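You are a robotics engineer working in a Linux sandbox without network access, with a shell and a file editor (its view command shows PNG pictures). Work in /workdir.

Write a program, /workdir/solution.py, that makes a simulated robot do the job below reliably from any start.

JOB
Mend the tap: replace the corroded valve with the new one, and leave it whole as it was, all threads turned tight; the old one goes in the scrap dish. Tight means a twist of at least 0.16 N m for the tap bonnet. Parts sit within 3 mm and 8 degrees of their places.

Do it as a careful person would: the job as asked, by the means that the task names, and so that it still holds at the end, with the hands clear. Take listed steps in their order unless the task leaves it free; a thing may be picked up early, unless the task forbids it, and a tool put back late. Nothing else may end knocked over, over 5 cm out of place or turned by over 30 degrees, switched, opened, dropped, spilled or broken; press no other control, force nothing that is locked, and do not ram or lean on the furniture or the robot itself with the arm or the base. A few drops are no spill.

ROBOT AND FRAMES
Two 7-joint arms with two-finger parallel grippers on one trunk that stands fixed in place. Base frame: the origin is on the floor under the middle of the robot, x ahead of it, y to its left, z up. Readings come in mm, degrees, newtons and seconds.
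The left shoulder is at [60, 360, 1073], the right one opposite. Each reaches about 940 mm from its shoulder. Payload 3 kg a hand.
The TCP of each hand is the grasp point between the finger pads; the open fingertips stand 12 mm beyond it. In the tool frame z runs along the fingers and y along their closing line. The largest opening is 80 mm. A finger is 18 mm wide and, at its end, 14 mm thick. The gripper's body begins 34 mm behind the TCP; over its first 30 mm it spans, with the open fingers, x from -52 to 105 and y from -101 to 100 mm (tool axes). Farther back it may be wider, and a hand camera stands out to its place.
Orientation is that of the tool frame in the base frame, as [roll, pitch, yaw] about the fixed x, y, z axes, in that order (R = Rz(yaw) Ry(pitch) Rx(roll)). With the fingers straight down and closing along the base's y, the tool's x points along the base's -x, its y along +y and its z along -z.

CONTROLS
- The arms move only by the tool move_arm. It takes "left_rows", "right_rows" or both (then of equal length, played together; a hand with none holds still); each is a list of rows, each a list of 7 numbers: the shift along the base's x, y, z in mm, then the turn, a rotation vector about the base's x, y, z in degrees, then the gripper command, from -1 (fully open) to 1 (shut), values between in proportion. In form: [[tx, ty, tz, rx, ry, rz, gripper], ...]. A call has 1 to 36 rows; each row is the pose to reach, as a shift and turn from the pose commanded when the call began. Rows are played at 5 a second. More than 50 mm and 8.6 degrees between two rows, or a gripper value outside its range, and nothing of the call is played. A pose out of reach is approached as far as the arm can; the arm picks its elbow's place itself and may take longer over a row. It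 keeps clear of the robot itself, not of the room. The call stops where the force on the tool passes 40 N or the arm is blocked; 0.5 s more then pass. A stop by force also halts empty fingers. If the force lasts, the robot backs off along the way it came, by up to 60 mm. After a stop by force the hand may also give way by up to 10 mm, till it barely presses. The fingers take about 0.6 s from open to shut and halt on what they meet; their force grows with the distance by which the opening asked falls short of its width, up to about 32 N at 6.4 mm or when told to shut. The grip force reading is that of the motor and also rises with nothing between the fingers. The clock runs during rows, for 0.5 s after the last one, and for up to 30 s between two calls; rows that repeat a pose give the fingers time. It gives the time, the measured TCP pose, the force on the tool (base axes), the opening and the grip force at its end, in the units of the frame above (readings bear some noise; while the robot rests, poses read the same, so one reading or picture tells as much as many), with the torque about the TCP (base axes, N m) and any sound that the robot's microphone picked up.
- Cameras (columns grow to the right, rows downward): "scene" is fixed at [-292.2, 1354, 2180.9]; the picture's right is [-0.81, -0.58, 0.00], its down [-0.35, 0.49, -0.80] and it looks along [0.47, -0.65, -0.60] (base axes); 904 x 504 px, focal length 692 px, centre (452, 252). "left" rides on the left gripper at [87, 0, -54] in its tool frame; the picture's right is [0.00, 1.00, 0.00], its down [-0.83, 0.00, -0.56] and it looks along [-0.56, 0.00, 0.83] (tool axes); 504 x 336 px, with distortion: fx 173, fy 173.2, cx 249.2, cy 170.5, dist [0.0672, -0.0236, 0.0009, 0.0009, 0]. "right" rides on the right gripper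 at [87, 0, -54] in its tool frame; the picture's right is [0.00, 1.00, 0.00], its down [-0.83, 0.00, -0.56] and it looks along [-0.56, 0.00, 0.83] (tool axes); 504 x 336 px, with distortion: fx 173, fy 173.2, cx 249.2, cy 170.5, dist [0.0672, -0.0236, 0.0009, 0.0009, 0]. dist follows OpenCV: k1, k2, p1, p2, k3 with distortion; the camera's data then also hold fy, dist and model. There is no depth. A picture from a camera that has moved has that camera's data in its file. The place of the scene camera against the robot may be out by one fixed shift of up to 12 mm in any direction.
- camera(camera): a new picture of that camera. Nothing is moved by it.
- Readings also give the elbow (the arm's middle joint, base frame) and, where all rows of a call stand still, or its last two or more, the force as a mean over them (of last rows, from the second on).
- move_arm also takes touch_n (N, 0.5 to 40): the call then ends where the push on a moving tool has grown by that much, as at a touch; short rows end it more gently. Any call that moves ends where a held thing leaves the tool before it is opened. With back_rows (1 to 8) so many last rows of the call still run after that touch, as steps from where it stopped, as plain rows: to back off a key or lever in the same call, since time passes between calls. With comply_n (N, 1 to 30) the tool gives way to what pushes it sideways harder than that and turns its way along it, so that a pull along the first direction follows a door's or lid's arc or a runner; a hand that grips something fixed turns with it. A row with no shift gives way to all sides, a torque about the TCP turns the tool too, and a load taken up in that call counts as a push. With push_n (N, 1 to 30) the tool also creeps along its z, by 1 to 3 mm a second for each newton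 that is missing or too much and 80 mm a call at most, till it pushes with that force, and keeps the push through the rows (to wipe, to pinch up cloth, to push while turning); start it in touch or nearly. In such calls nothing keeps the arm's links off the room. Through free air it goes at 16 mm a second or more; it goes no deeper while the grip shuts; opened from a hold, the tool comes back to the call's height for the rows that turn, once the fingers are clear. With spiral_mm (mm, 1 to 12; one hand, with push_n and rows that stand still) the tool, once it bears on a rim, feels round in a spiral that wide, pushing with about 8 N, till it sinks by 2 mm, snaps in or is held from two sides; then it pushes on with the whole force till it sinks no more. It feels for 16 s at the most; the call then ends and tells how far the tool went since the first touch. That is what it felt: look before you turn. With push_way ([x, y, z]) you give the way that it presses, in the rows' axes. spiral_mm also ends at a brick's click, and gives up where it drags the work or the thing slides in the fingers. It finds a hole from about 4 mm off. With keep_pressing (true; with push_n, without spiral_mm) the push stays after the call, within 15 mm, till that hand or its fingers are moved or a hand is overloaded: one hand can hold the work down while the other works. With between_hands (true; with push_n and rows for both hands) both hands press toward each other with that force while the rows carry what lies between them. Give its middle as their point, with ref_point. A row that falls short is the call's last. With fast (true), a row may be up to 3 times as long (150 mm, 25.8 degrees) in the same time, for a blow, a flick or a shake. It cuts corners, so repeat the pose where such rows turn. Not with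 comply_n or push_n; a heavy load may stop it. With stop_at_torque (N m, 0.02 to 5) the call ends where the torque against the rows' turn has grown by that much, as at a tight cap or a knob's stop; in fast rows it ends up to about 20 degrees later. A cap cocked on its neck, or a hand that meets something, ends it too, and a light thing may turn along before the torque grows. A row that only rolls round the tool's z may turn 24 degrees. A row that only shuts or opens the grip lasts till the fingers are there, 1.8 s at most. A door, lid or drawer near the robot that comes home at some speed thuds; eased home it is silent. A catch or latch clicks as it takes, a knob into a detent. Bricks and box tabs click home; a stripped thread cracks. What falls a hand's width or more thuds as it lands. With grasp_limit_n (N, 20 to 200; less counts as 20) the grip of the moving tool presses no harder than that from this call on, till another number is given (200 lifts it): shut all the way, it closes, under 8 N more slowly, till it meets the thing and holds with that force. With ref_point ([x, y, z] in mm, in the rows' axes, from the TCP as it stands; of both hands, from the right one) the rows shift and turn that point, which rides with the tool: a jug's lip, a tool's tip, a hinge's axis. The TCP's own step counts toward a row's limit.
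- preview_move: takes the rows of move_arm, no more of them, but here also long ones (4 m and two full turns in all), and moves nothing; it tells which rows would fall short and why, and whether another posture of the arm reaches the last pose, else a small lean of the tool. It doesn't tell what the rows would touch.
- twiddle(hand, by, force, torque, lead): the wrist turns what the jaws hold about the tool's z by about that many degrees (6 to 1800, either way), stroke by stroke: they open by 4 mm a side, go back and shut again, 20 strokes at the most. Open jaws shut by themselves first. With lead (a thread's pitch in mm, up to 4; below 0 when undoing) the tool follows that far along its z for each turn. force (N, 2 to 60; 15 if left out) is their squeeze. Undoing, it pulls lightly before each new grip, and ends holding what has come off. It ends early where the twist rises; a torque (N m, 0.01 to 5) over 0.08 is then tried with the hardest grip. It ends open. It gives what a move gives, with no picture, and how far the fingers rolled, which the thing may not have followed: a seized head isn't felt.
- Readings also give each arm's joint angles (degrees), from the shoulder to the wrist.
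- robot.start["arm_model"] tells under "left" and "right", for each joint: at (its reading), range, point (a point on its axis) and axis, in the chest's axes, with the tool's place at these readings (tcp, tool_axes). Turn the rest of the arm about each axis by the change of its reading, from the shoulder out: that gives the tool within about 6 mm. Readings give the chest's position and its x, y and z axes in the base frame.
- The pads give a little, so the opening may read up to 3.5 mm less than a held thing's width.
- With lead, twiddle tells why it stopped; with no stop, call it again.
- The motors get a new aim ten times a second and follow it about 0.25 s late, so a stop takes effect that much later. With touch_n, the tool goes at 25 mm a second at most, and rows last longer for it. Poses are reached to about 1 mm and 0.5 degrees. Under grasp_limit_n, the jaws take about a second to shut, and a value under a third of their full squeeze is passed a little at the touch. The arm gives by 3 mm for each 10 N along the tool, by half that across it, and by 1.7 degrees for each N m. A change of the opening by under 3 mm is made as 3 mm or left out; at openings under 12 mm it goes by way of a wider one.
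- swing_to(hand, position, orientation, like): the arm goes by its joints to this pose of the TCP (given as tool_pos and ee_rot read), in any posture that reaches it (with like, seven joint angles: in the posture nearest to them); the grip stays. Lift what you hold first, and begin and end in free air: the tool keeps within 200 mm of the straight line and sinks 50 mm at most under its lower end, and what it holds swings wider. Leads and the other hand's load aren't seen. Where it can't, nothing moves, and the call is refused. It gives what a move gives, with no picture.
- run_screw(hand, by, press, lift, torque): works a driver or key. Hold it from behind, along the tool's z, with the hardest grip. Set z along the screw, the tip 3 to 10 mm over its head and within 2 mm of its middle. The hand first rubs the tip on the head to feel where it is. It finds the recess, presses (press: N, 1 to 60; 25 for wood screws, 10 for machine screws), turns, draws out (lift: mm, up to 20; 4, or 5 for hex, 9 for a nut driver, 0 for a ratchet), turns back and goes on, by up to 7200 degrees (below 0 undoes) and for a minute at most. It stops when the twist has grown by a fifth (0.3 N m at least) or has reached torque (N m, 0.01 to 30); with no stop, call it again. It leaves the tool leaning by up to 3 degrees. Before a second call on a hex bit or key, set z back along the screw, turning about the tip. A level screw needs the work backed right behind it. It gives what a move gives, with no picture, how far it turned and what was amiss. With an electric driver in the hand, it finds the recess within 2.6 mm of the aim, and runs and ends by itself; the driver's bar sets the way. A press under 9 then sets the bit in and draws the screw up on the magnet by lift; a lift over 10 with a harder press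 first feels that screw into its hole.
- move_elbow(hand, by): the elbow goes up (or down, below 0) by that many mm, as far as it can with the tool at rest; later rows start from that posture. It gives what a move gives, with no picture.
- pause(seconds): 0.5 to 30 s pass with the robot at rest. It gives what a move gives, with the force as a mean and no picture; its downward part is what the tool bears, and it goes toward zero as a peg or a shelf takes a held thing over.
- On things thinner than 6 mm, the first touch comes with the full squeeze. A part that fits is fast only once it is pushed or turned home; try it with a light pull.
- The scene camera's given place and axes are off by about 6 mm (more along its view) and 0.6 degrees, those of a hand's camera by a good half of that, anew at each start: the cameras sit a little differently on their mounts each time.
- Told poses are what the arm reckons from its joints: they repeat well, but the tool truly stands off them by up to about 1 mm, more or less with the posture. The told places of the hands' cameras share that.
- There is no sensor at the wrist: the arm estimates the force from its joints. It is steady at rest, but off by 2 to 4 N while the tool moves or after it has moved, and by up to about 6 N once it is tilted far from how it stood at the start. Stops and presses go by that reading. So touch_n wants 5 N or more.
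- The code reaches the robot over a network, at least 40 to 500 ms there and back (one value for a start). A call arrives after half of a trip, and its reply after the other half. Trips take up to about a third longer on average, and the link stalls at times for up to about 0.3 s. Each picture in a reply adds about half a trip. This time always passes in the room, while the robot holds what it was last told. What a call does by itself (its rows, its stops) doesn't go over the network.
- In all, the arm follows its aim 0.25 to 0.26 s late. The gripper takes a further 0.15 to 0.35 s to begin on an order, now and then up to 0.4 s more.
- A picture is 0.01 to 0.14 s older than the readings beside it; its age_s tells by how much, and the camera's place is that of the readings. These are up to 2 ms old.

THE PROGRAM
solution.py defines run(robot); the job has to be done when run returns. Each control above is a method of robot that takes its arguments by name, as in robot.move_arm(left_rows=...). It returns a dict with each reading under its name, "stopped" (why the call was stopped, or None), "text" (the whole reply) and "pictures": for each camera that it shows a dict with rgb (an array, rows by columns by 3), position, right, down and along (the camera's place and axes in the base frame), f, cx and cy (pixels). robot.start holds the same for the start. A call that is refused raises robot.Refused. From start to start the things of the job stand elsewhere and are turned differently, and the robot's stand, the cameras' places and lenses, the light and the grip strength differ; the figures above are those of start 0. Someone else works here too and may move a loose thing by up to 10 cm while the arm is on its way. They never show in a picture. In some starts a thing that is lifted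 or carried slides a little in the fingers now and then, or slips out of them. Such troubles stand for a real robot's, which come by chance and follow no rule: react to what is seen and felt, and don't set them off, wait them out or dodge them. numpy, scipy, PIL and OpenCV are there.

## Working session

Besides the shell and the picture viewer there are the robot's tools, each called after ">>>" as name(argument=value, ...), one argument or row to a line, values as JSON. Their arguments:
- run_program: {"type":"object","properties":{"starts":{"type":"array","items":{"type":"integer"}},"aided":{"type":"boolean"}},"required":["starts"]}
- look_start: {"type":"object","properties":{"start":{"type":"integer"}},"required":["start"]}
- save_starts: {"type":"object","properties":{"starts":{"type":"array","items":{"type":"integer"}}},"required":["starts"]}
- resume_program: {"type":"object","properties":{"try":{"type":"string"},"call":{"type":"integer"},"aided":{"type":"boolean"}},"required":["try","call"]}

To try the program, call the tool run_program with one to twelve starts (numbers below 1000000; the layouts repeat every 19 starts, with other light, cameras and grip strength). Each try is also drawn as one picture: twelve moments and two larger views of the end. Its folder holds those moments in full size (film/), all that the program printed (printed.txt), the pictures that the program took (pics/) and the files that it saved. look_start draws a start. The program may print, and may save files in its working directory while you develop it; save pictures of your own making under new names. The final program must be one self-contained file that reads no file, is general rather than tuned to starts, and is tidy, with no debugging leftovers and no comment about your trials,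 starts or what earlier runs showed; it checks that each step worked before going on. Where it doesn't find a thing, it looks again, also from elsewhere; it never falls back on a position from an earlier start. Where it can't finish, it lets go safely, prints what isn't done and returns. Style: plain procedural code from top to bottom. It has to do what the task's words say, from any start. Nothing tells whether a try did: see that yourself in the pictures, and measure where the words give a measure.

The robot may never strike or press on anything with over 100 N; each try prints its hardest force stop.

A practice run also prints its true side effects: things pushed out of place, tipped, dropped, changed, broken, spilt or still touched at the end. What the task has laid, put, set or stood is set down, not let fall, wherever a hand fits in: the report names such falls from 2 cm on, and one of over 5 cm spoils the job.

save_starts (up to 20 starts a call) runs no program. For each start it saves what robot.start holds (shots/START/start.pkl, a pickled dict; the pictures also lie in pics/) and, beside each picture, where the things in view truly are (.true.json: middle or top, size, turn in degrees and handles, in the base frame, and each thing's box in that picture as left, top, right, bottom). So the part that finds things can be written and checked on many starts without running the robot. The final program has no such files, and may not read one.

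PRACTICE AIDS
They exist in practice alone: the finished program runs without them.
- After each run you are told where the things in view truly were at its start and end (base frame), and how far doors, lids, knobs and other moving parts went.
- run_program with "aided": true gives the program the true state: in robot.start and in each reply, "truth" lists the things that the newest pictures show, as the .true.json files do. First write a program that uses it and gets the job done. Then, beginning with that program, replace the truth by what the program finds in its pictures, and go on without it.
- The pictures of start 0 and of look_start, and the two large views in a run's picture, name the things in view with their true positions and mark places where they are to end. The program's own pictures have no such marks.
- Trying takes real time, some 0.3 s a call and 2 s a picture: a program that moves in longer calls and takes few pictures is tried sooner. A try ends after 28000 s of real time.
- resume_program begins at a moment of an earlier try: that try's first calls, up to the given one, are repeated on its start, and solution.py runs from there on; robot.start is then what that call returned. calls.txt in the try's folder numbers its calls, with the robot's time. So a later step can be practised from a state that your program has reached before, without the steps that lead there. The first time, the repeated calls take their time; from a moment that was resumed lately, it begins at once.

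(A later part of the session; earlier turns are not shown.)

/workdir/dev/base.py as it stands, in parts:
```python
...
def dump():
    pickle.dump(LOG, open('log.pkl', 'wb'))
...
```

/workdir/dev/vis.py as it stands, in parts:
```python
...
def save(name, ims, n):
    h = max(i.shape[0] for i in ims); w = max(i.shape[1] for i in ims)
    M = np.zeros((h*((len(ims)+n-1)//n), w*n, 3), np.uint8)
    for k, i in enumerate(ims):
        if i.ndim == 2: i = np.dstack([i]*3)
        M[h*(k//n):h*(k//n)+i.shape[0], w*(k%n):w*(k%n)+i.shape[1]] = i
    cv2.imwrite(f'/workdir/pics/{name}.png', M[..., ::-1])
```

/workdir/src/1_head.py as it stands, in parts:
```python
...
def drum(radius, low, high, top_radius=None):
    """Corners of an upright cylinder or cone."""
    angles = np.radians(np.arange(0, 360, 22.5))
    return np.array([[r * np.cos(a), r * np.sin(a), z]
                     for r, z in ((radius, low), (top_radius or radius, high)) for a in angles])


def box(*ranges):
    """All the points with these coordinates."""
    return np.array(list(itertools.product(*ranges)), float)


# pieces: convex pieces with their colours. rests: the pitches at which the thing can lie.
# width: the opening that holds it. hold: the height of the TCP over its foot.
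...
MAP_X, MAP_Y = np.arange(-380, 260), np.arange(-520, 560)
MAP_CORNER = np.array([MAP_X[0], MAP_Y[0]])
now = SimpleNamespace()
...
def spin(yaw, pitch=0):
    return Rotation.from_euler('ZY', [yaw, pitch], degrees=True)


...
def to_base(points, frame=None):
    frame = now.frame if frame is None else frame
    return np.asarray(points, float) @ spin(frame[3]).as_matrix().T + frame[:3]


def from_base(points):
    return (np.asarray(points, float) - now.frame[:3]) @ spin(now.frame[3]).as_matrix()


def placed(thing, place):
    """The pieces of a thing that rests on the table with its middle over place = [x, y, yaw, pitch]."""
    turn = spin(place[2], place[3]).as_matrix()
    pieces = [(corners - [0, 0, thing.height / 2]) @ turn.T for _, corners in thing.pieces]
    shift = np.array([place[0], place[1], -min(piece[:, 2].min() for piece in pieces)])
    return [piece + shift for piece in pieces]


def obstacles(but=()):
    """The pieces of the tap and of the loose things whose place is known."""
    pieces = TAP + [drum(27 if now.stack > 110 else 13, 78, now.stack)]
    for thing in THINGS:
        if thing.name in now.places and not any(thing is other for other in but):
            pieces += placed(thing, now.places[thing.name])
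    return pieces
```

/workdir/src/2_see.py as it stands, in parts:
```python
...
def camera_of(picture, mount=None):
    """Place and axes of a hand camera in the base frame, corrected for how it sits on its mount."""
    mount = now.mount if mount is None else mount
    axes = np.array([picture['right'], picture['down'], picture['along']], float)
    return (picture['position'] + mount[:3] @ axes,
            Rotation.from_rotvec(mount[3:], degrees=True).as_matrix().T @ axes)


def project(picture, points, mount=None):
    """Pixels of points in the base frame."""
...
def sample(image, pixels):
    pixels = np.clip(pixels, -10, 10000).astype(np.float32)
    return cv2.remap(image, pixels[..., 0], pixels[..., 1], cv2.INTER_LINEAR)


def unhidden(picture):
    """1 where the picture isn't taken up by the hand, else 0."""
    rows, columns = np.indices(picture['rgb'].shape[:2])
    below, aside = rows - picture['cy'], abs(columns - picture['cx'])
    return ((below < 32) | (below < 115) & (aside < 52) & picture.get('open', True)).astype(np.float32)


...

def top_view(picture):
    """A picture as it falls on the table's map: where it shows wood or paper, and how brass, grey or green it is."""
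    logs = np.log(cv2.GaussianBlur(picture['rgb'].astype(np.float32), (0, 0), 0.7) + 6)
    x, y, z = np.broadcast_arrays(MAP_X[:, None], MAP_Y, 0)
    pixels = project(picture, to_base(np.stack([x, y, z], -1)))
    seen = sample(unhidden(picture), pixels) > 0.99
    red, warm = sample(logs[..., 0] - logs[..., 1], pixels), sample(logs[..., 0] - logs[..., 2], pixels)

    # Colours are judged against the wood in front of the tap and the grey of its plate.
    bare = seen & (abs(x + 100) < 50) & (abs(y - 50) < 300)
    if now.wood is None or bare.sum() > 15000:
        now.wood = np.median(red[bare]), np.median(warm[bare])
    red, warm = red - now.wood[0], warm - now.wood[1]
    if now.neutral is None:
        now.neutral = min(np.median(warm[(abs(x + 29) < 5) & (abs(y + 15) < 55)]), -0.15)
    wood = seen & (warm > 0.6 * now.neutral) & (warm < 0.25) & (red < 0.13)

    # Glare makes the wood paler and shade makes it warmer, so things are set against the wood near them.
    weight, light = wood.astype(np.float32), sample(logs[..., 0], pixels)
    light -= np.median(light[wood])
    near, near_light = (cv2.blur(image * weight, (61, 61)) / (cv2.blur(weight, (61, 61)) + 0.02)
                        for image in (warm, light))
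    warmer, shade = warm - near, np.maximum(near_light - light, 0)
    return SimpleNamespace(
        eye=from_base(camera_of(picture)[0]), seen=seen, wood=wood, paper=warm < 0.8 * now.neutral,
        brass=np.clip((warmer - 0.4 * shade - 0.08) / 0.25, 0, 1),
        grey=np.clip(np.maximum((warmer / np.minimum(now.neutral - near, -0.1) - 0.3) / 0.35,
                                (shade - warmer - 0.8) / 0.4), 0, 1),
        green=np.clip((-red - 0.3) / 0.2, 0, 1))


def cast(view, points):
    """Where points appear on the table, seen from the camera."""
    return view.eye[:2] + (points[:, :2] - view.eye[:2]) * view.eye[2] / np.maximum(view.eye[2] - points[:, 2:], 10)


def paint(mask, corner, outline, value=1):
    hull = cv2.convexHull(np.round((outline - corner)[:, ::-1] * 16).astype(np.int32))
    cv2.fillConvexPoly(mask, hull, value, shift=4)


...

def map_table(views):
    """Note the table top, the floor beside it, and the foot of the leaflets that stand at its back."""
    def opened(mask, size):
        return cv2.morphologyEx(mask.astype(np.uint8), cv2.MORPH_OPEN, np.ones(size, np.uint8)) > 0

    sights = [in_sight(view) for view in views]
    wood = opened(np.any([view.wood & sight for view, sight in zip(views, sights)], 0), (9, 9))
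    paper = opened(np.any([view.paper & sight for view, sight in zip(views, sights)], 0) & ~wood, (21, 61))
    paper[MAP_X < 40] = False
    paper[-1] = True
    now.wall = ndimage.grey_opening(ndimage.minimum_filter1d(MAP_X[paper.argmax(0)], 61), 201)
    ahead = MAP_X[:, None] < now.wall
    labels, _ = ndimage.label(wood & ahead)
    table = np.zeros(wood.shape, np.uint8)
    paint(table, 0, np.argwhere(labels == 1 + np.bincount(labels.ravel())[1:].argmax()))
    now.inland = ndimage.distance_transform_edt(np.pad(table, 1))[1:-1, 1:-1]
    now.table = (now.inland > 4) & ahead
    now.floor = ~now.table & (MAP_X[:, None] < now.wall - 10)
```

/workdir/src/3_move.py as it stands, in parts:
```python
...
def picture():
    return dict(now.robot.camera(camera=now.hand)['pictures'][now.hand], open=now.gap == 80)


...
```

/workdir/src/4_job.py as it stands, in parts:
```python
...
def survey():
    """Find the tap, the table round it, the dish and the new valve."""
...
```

```bash
cd /workdir && cp -r src dev/src_v1 && python - <<'EOF'
h=open('src/1_head.py').read()
a=h.index("# pieces: convex pieces"); b=h.index("BOLTS = ")
h=h[:a]+'''def valve(name, colour, hold):
    return SimpleNamespace(name=name, pieces=[(colour, drum(8.5, 0, 10)), (colour, drum(4, 10, 44))], height=44,
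                           rests=(0, 97), hold=hold, width=8, yaw=0, waist=(35, 8), seat=58, caught=73)


# pieces: convex pieces with their colours. rests: the pitches at which the thing can lie.
# hold, width, yaw: the height of the TCP over its foot, the opening and the hand's yaw when it is put in.
# waist: the same height and opening for taking it when it has fallen over.
# seat: the height of its foot on the tap. caught: the height below which the tap guides it.
NEW_VALVE = valve('new valve', 'brass', 36)
OLD_VALVE = valve('corroded valve', 'green', 37)
BUSH = SimpleNamespace(
    name='guide bush', pieces=[('white', drum(12, 7, 19)), ('white', drum(8.7, 0, 7)),
                               ('grey', drum(4.7, 0, 0)), ('black', drum(4.7, 19, 19))],
    height=19, rests=(0, 90), hold=21.5, width=24, yaw=0, waist=(17, 24), seat=71, caught=95)
BONNET = SimpleNamespace(
    name='bonnet', pieces=[('brass', drum(17.7, 0, 36)), ('brass', drum(9, 36, 52, 5)),
                           ('grey', drum(6, -25.5, 25.5)[:, [0, 2, 1]] + [0, 0, 58])],
    height=64, rests=(0, 90), hold=57, width=12, yaw=-90, waist=(27, 35), seat=76, caught=87)
DISH = SimpleNamespace(
    name='scrap dish', pieces=[('grey', box((-54, 54), (-44, 44), (0, 22)))], height=22, rests=(0,))
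THINGS = (DISH, BONNET, BUSH, NEW_VALVE, OLD_VALVE)

TAP = [('grey', box((-38, 38), (-96, 96), (0, 11))), ('brass', box((-12, 12), (-80, 102), (11, 66))),
       ('brass', box((-25, 25), (45, 80), (11, 73))), ('brass', drum(18, 11, 78))]
'''.replace("('grey', drum(4.7, 0, 0))","('black', drum(4.7, 0, 0))")+h[b:]
a=h.index("def placed(")
h=h[:a]+'''def placed(thing, place):
    """The pieces of a thing whose middle is at place = [x, y, z, yaw, pitch]."""
    turn = spin(place[3], place[4]).as_matrix()
    return [(colour, (corners - [0, 0, thing.height / 2]) @ turn.T + place[:3]) for colour, corners in thing.pieces]


def corners_of(thing, place):
    return np.vstack([corners for _, corners in placed(thing, place)])


def obstacles(but=()):
    """The pieces of the tap and of the loose things whose place is known."""
    pieces = TAP + [('brass', drum(27 if now.stack > 110 else 13, 78, now.stack))]
    for thing in THINGS:
        if thing.place is not None and thing not in but:
            pieces += placed(thing, thing.place)
    return pieces
'''
open('src/1_head.py','w').write(h)

s=open('src/2_see.py').read()
a=s.index("def top_view("); b=s.index("def map_table(")
s=s[:a]+'''def top_view(picture):
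    """A picture as it falls on the table's map: where it shows wood or paper, and how much of each colour."""
    logs = np.log(cv2.GaussianBlur(picture['rgb'].astype(np.float32), (0, 0), 0.7) + 6)
    x, y, z = np.broadcast_arrays(MAP_X[:, None], MAP_Y, 0)
    pixels = project(picture, to_base(np.stack([x, y, z], -1)))
    seen = sample(unhidden(picture), pixels) > 0.99
    tones = sample(logs @ np.float32([[1, 1, 1], [0, -1, 0], [0, 0, -1]]), pixels)

    # Colours are judged against the lit wood in front of the tap and the grey of its plate.
    if now.wood is None:
        bare = tones[seen & (abs(x + 100) < 50) & (abs(y - 50) < 300)]
        now.wood = np.median(bare[bare[:, 0] >= np.median(bare[:, 0])], axis=0)
        now.neutral = min(np.median(tones[(abs(x + 29) < 5) & (abs(y + 15) < 55), 2]) - now.wood[2], -0.15)
    light, red, warm = np.moveaxis(tones - now.wood, -1, 0)
    paper = warm < 0.8 * now.neutral

    # Glare makes the wood paler and shade makes it warmer, so things are also set against the wood near them.
    warm = warm + 0.3 * light
    wood = seen & (abs(warm) < 0.2) & (red + 0.1 * light < 0.13) & (light > -1.2) & ~paper
    weight = wood.astype(np.float32)
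    warm, light = (image - cv2.blur(image * weight, (61, 61)) / (cv2.blur(weight, (61, 61)) + 0.02)
                   for image in (warm, light))
    grey = np.clip((-warm - 0.07) / 0.1, 0, 1)
    black = np.clip((-0.7 * light - warm - 0.7) / 0.4, 0, 1)
    return SimpleNamespace(
        eye=from_base(camera_of(picture)[0]), seen=seen, wood=wood, paper=paper,
        brass=np.clip((warm - 0.1) / 0.2, 0, 1), green=np.clip((-red - 0.3) / 0.2, 0, 1), black=black,
        grey=np.maximum(grey, black), white=grey * np.clip((light + 0.5) / 0.4, 0, 1))


def cast(view, points):
    """Where points appear on the table, seen from the camera."""
    return view.eye[:2] + (points[:, :2] - view.eye[:2]) * view.eye[2] / np.maximum(view.eye[2] - points[:, 2:], 10)


def paint(mask, corner, outline, value=1):
    hull = cv2.convexHull(np.round((outline - corner)[:, ::-1] * 16).astype(np.int32))
    cv2.fillConvexPoly(mask, hull, value, shift=4)


def in_sight(view, thing=None):
    """The cells of the map that a view shows, without the floor and what known things cover.

    A thing that is looked for still shows in front of those of another colour."""
    colour = thing and thing.pieces[0][0]
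    alike, other = np.zeros((2, *view.seen.shape), np.uint8)
    for tone, corners in obstacles([thing]):
        paint(alike if colour in (tone, None) else other, MAP_CORNER, cast(view, corners))
    if thing:
        other[getattr(view, colour) > 0.5] = 0
    return view.seen & ~now.floor & (cv2.dilate(alike, np.ones((9, 9), np.uint8)) == 0) & (other == 0)


def likeness(thing, place, view, sight):
    """How well a thing at this place accounts for the colours in and round its outline, 0 to 1."""
    pieces = sorted(placed(thing, place), key=lambda piece: -np.linalg.norm(piece[1].mean(0) - view.eye))
    outlines = [cast(view, corners) for _, corners in pieces]
    rim = 12 if thing is DISH else 6
    low = np.floor(np.vstack(outlines).min(0)).astype(int) - rim - MAP_CORNER
    high = np.ceil(np.vstack(outlines).max(0)).astype(int) + rim + 1 - MAP_CORNER
    if (low < 0).any() or (high > sight.shape).any():
        return 0
    window = np.s_[low[0]:high[0], low[1]:high[1]]
    labels = np.zeros(high - low, np.uint8)
    for number, outline in enumerate(outlines):
        paint(labels, MAP_CORNER + low, outline, number + 1)
    inside = (labels > 0) & sight[window]
    around = (cv2.dilate(labels, np.ones((2 * rim + 1,) * 2, np.uint8)) > 0) & (labels == 0) & sight[window]
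    hits = sum(getattr(view, colour)[window][inside & (labels == number + 1)].sum()
               for number, (colour, _) in enumerate(pieces))
    hidden = (labels > 0).sum() - inside.sum()
    return hits / (inside.sum() + 0.7 * hidden + getattr(view, thing.pieces[0][0])[window][around].sum())


def climb(score, place, steps):
    """The best score near a place, and where; what has a step of 0 stays."""
    moves = np.diag(steps)[np.flatnonzero(steps)]
    fit = optimize.minimize(lambda x: -score(place + x @ moves), np.zeros(len(moves)), method='Nelder-Mead',
                            options=dict(initial_simplex=np.eye(len(moves) + 1, len(moves), -1), xatol=0.08, fatol=0.01))
    return -fit.fun, place + fit.x @ moves


def guesses(thing, eye, spot, heights, pitches):
    """Places at which the first piece of a thing would appear at this spot of the map."""
    offset = thing.height / 2 - thing.pieces[0][1][:, 2].mean()
    for z, pitch in itertools.product(heights, pitches):
        for yaw in range(0, 360, 30) if pitch else range(0, 180, 20) if thing in (BONNET, DISH) else (0,):
            axis = spin(yaw, pitch).apply([0, 0, offset])
            yield np.array([*spot + (eye[:2] - spot) * (z - axis[2]) / eye[2] + axis[:2], z, yaw, pitch])


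def find(thing, views, fallen=False):
    """How well the views agree on a place for a thing, and that place. One that has fallen may lie on the tap."""
    sights = [in_sight(view, thing) for view in views]

    def score(place):
        return np.prod([likeness(thing, place, *pair) for pair in zip(views, sights)]) ** (1 / len(views))

    colour, corners = thing.pieces[0]
    size, eye = int(np.ptp(corners[:, 1])), views[0].eye
    shown = (getattr(views[0], colour) * sights[0]).astype(np.float32)
    blobs = cv2.blur(shown, (size, size)) - cv2.blur(shown, (size * 2 + 15, size * 2 + 15))
    blobs[~now.table] = 0
    fits = [(0, None)]
    for _ in range(4):
        cell = np.array(np.unravel_index(blobs.argmax(), blobs.shape))
        if blobs[tuple(cell)] < 0.12:
            break
        cv2.circle(blobs, (int(cell[1]), int(cell[0])), size + 15, 0, -1)
        for pitch in thing.rests:
            height = -corners_of(thing, [0, 0, 0, 0, pitch])[:, 2].min()
            starts = list(guesses(thing, eye, cell + MAP_CORNER, [height], [pitch]))
            fits.append(climb(score, max(starts, key=score), [4, 4, 0, 12 * (len(starts) > 1), 0]))
        if fallen:
            starts = [start for start in guesses(thing, eye, cell + MAP_CORNER, range(20, 111, 15), (0, 50, 90, 130))
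                      if (abs(start[:2]) < [55, 115]).all()]
            for start in sorted(starts, key=score)[-3:]:
                quality, place = climb(score, start, [4, 4, 6, 15, 15])
                if place[2] > 12:
                    fits.append((0.93 * quality, np.r_[place[:3], place[3] + 180 * (place[4] < 0), abs(place[4])]))
    return max((fit for fit in fits if not fit[0] or now.table[tuple(fit[1][:2].astype(int) - MAP_CORNER)]),
               key=lambda fit: fit[0])


'''+s[b:]
open('src/2_see.py','w').write(s)
EOF
cat > dev/lib.py <<'EOF'
import sys,glob,json,pickle,time
from vis import save, logpics, start
exec(''.join(open(f).read() for f in sorted(glob.glob('/workdir/src/[0-9]_*.py'))))
NAME={'tap bonnet':BONNET,'guide bush':BUSH,'new valve':NEW_VALVE,'corroded valve':OLD_VALVE,'scrap dish':DISH}
def reset():
    now.frame=np.array([0,0,740,0.]); now.mount=np.zeros(6); now.wood=None; now.neutral=None; now.floor=np.zeros((len(MAP_X),len(MAP_Y)),bool); now.stack=134; now.held=None
    for t in THINGS: t.place=None
def load(run):
    L=pickle.load(open(f'/workdir/runs/{run}/log.pkl','rb'))
    return [r for t,r in L if t=='cam'],L[-1][1]
def pic(cam): return dict(cam['pictures']['left'],open=cam['state']['gap']==80)
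def truth_of(cam,name):
    for t in cam.get('truth') or []:
        if t['name']==name and 'centre' in t: return t
def true_place(t):
    return np.r_[from_base(t['centre']),t['yaw']-now.frame[3]+90*(t['name']=='tap bonnet'),t['tilt']]
def setup(run):
    """Survey a logged run anew; gives cams and the index of the first one after the survey."""
    cams,_=load(run); reset()
    n=next((k for k,c in enumerate(cams) if c['state']['wood'] is not None),len(cams))
    st=cams[min(n,len(cams)-1)]['state']; now.frame,now.mount=st['frame'],st['mount']
    now.survey=[top_view(pic(c)) for c in cams[n-5:n]]; map_table(now.survey)
    return cams,n
def set_truth(cams,k):
    now.stack=cams[k]['state']['stack']
    for name,thing in NAME.items():
        ts=[t for c in cams[:k+1] for t in [truth_of(c,name)] if t]
        thing.place=true_place(ts[-1]) if ts and ts[-1]['centre'][2]<780 else None
def colours(v): return (np.clip(np.dstack([v.brass+v.white,v.green+v.white,v.grey])+v.wood[...,None]*.2,0,1)*255*v.seen[...,None]).astype(np.uint8)
EOF
cat > dev/u5.py <<'EOF'
from lib import *
from multiprocessing import Pool
def one(run):
    cams,n=setup(run); out=[]; prev=None
    for k in range(n-5,len(cams)):
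        set_truth(cams,k); v=top_view(pic(cams[k]))
        for name,thing in NAME.items():
            t=truth_of(cams[k],name); tp=thing.place
            if tp is None: continue
            q,pl=find(thing,[v]); d=np.linalg.norm(tp[:2]-v.eye[:2])
            sight=in_sight(v,thing); o=(cast(v,corners_of(thing,tp))-MAP_CORNER).astype(int); ok=(o>=0).all() and (o<sight.shape).all() and (v.seen&in_sight(v,thing))[tuple(o.T)].mean()
            err=np.linalg.norm(pl[:2]-tp[:2]) if pl is not None else 999
            out.append((run,k,name,q,err,pl[4] if pl is not None else -1,d,float(ok),k<n))
    return out
if __name__=='__main__':
    runs=[r.split('/')[-1] for r in sorted(glob.glob(f'/workdir/runs/{sys.argv[1]}_*'))]
    R=sum(Pool(2).map(one,runs),[]); pickle.dump(R,open('/tmp/u5.pkl','wb'))
    for name in NAME:
        A=[r for r in R if r[2]==name]; near=[r for r in A if r[6]<130 and r[7]>.5 and not r[8]]
        good=[r for r in near if r[4]<15]; print(name,len(A),'near',len(near),'found',len(good),'lying',sum(r[5]>0 for r in good),'q',np.round(np.percentile([r[3] for r in good],[0,10,50]),2),'err',np.round(np.percentile([r[4] for r in good if r[5]==0],[50,90,100]),1))
        print('   false',[(r[0][-3:],r[1],round(r[3],2),int(r[4])) for r in sorted(A,key=lambda r:-r[3]) if r[4]>=25][:7])
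        print('   weak',[(r[0][-3:],r[1],round(r[3],2),int(r[4])) for r in sorted(near,key=lambda r:r[3]*(r[4]<15))][:4])
EOF
cd dev && export OMP_NUM_THREADS=1 OPENBLAS_NUM_THREADS=1 && time python u5.py 020 | sed 's/np.float64//g;s/np.float32//g'
```

```text
tap bonnet 174 near 39 found 36 lying 0 q [0.51 0.77 0.9 ] err [1.3 2.  2.6]
   false [('103', 5, (0.57), 319), ('103', 7, (0.49), 323), ('106', 5, (0.34), 349), ('106', 12, (0.32), 349), ('106', 14, (0.27), 371), ('103', 11, (0.26), 27), ('111', 11, (0.25), 31)]
   weak [('109', 18, (0.38), 17), ('109', 21, (0.37), 17), ('109', 27, (0.37), 17), ('107', 8, (0.51), 1)]
guide bush 147 near 45 found 44 lying 0 q [0.7  0.76 0.8 ] err [1.  1.5 2.4]
   false [('101', 10, (0.68), 482), ('108', 18, (0.66), 388), ('111', 31, (0.66), 218), ('109', 14, (0.66), 422), ('103', 12, (0.66), 426), ('111', 8, (0.65), 423), ('108', 14, (0.65), 206)]
   weak [('108', 6, (0.61), 197), ('111', 33, (0.7), 0), ('105', 13, (0.71), 0), ('108', 20, (0.71), 1)]
new valve 155 near 53 found 50 lying 0 q [0.26 0.7  0.88] err [1.2 2.3 6.8]
   false [('103', 4, (0.61), 157), ('107', 2, (0.55), 560), ('103', 2, (0.53), 219), ('107', 7, (0.5), 268), ('106', 9, (0.48), 192), ('107', 6, (0.41), 251), ('103', 6, (0.4), 187)]
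   weak [('103', 6, (0.4), 187), ('103', 8, (0.37), 190), ('106', 6, (0.27), 40), ('106', 15, (0.26), 6)]
corroded valve 135 near 18 found 14 lying 0 q [0.72 0.73 0.81] err [1.5 2.4 3.1]
   false [('101', 9, (0.78), 25), ('108', 21, (0.65), 29), ('101', 11, 0, 999), ('101', 12, 0, 999), ('101', 13, 0, 999), ('101', 14, 0, 999), ('103', 11, 0, 999)]
   weak [('105', 7, (0.79), 20), ('106', 14, (0.84), 21), ('108', 14, (0.83), 20), ('109', 12, (0.82), 18)]
scrap dish 234 near 46 found 44 lying 0 q [0.75 0.78 0.92] err [ 1.  12.  14.6]
   false [('106', 2, (0.72), 356), ('102', 2, (0.67), 336), ('103', 2, (0.61), 294), ('112', 2, (0.6), 278), ('109', 3, (0.59), 254), ('104', 2, (0.58), 346), ('105', 2, (0.56), 331)]
   weak [('103', 5, (0.76), 16), ('106', 14, (0.78), 15), ('111', 6, (0.75), 11), ('112', 6, (0.76), 5)]
real	0m38.469s
user	1m5.702s
sys	0m1.321s
```

```bash
cd /workdir && cat > dev/u6.py <<'EOF'
from lib import *
ims=[]
for a in sys.argv[1:]:
    run,k,name=a.split(':'); k=int(k); thing=[t for n,t in NAME.items() if name in n][0]
    cams,n=setup(run); set_truth(cams,k); p=pic(cams[k]); v=top_view(p); q,pl=find(thing,[v],thing is not DISH)
    col=(colours(v)*(in_sight(v,thing)*.55+.45)[...,None]).astype(np.uint8); im=p['rgb'].copy()
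    for _,c in placed(thing,pl):
        cv2.polylines(im,[cv2.convexHull(project(p,to_base(c)).astype(np.int32))],True,(0,255,0),1)
        cv2.polylines(col,[cv2.convexHull((cast(v,c)-MAP_CORNER)[:,::-1].astype(np.int32))],True,(255,255,0),1)
    i,j=np.clip((cast(v,pl[None,:3])[0]-MAP_CORNER).astype(int),100,[540,980])
    u=np.clip(project(p,to_base(pl[:3])).astype(int),100,[404,236])
    ims.append([cv2.resize(im[u[1]-100:u[1]+100,u[0]-100:u[0]+100],None,fx=1.2,fy=1.2),cv2.resize(col[i-100:i+100,j-100:j+100][::-1,::-1],None,fx=1.2,fy=1.2)]); print(a,round(q,2),np.round(pl),None if thing.place is None else np.round(thing.place))
save('a',[i[0] for i in ims]+[i[1] for i in ims],len(ims))
EOF
cd dev && python u6.py 020_start101:10:bush 020_start111:31:bush 020_start109:18:bonnet 020_start103:5:dish 020_start106:14:corr 020_start103:4:new
```

```text
020_start101:10:bush 0.68 [ -22. -262.   12.   18.   90.] [-20. 220.   9. -90.   0.]
020_start111:31:bush 0.66 [69. 19. 12. 88. 90.] [-19. 220.   9. -90.   0.]
020_start109:18:bonnet 0.38 [-103.  140.   32.   47.    0.] [-86. 145.  32.  -2.   0.]
020_start103:5:dish 0.76 [ -29. -212.   11.  101.    0.] [ -13. -215.   11.  -44.    0.]
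020_start106:14:corr 0.84 [  36. -267.    7.   11.   97.] [  15. -271.   26.  -90.    0.]
020_start103:4:new 0.61 [-198.  -39.    7.  267.   97.] [ -58. -111.   22. -166.    0.]
```

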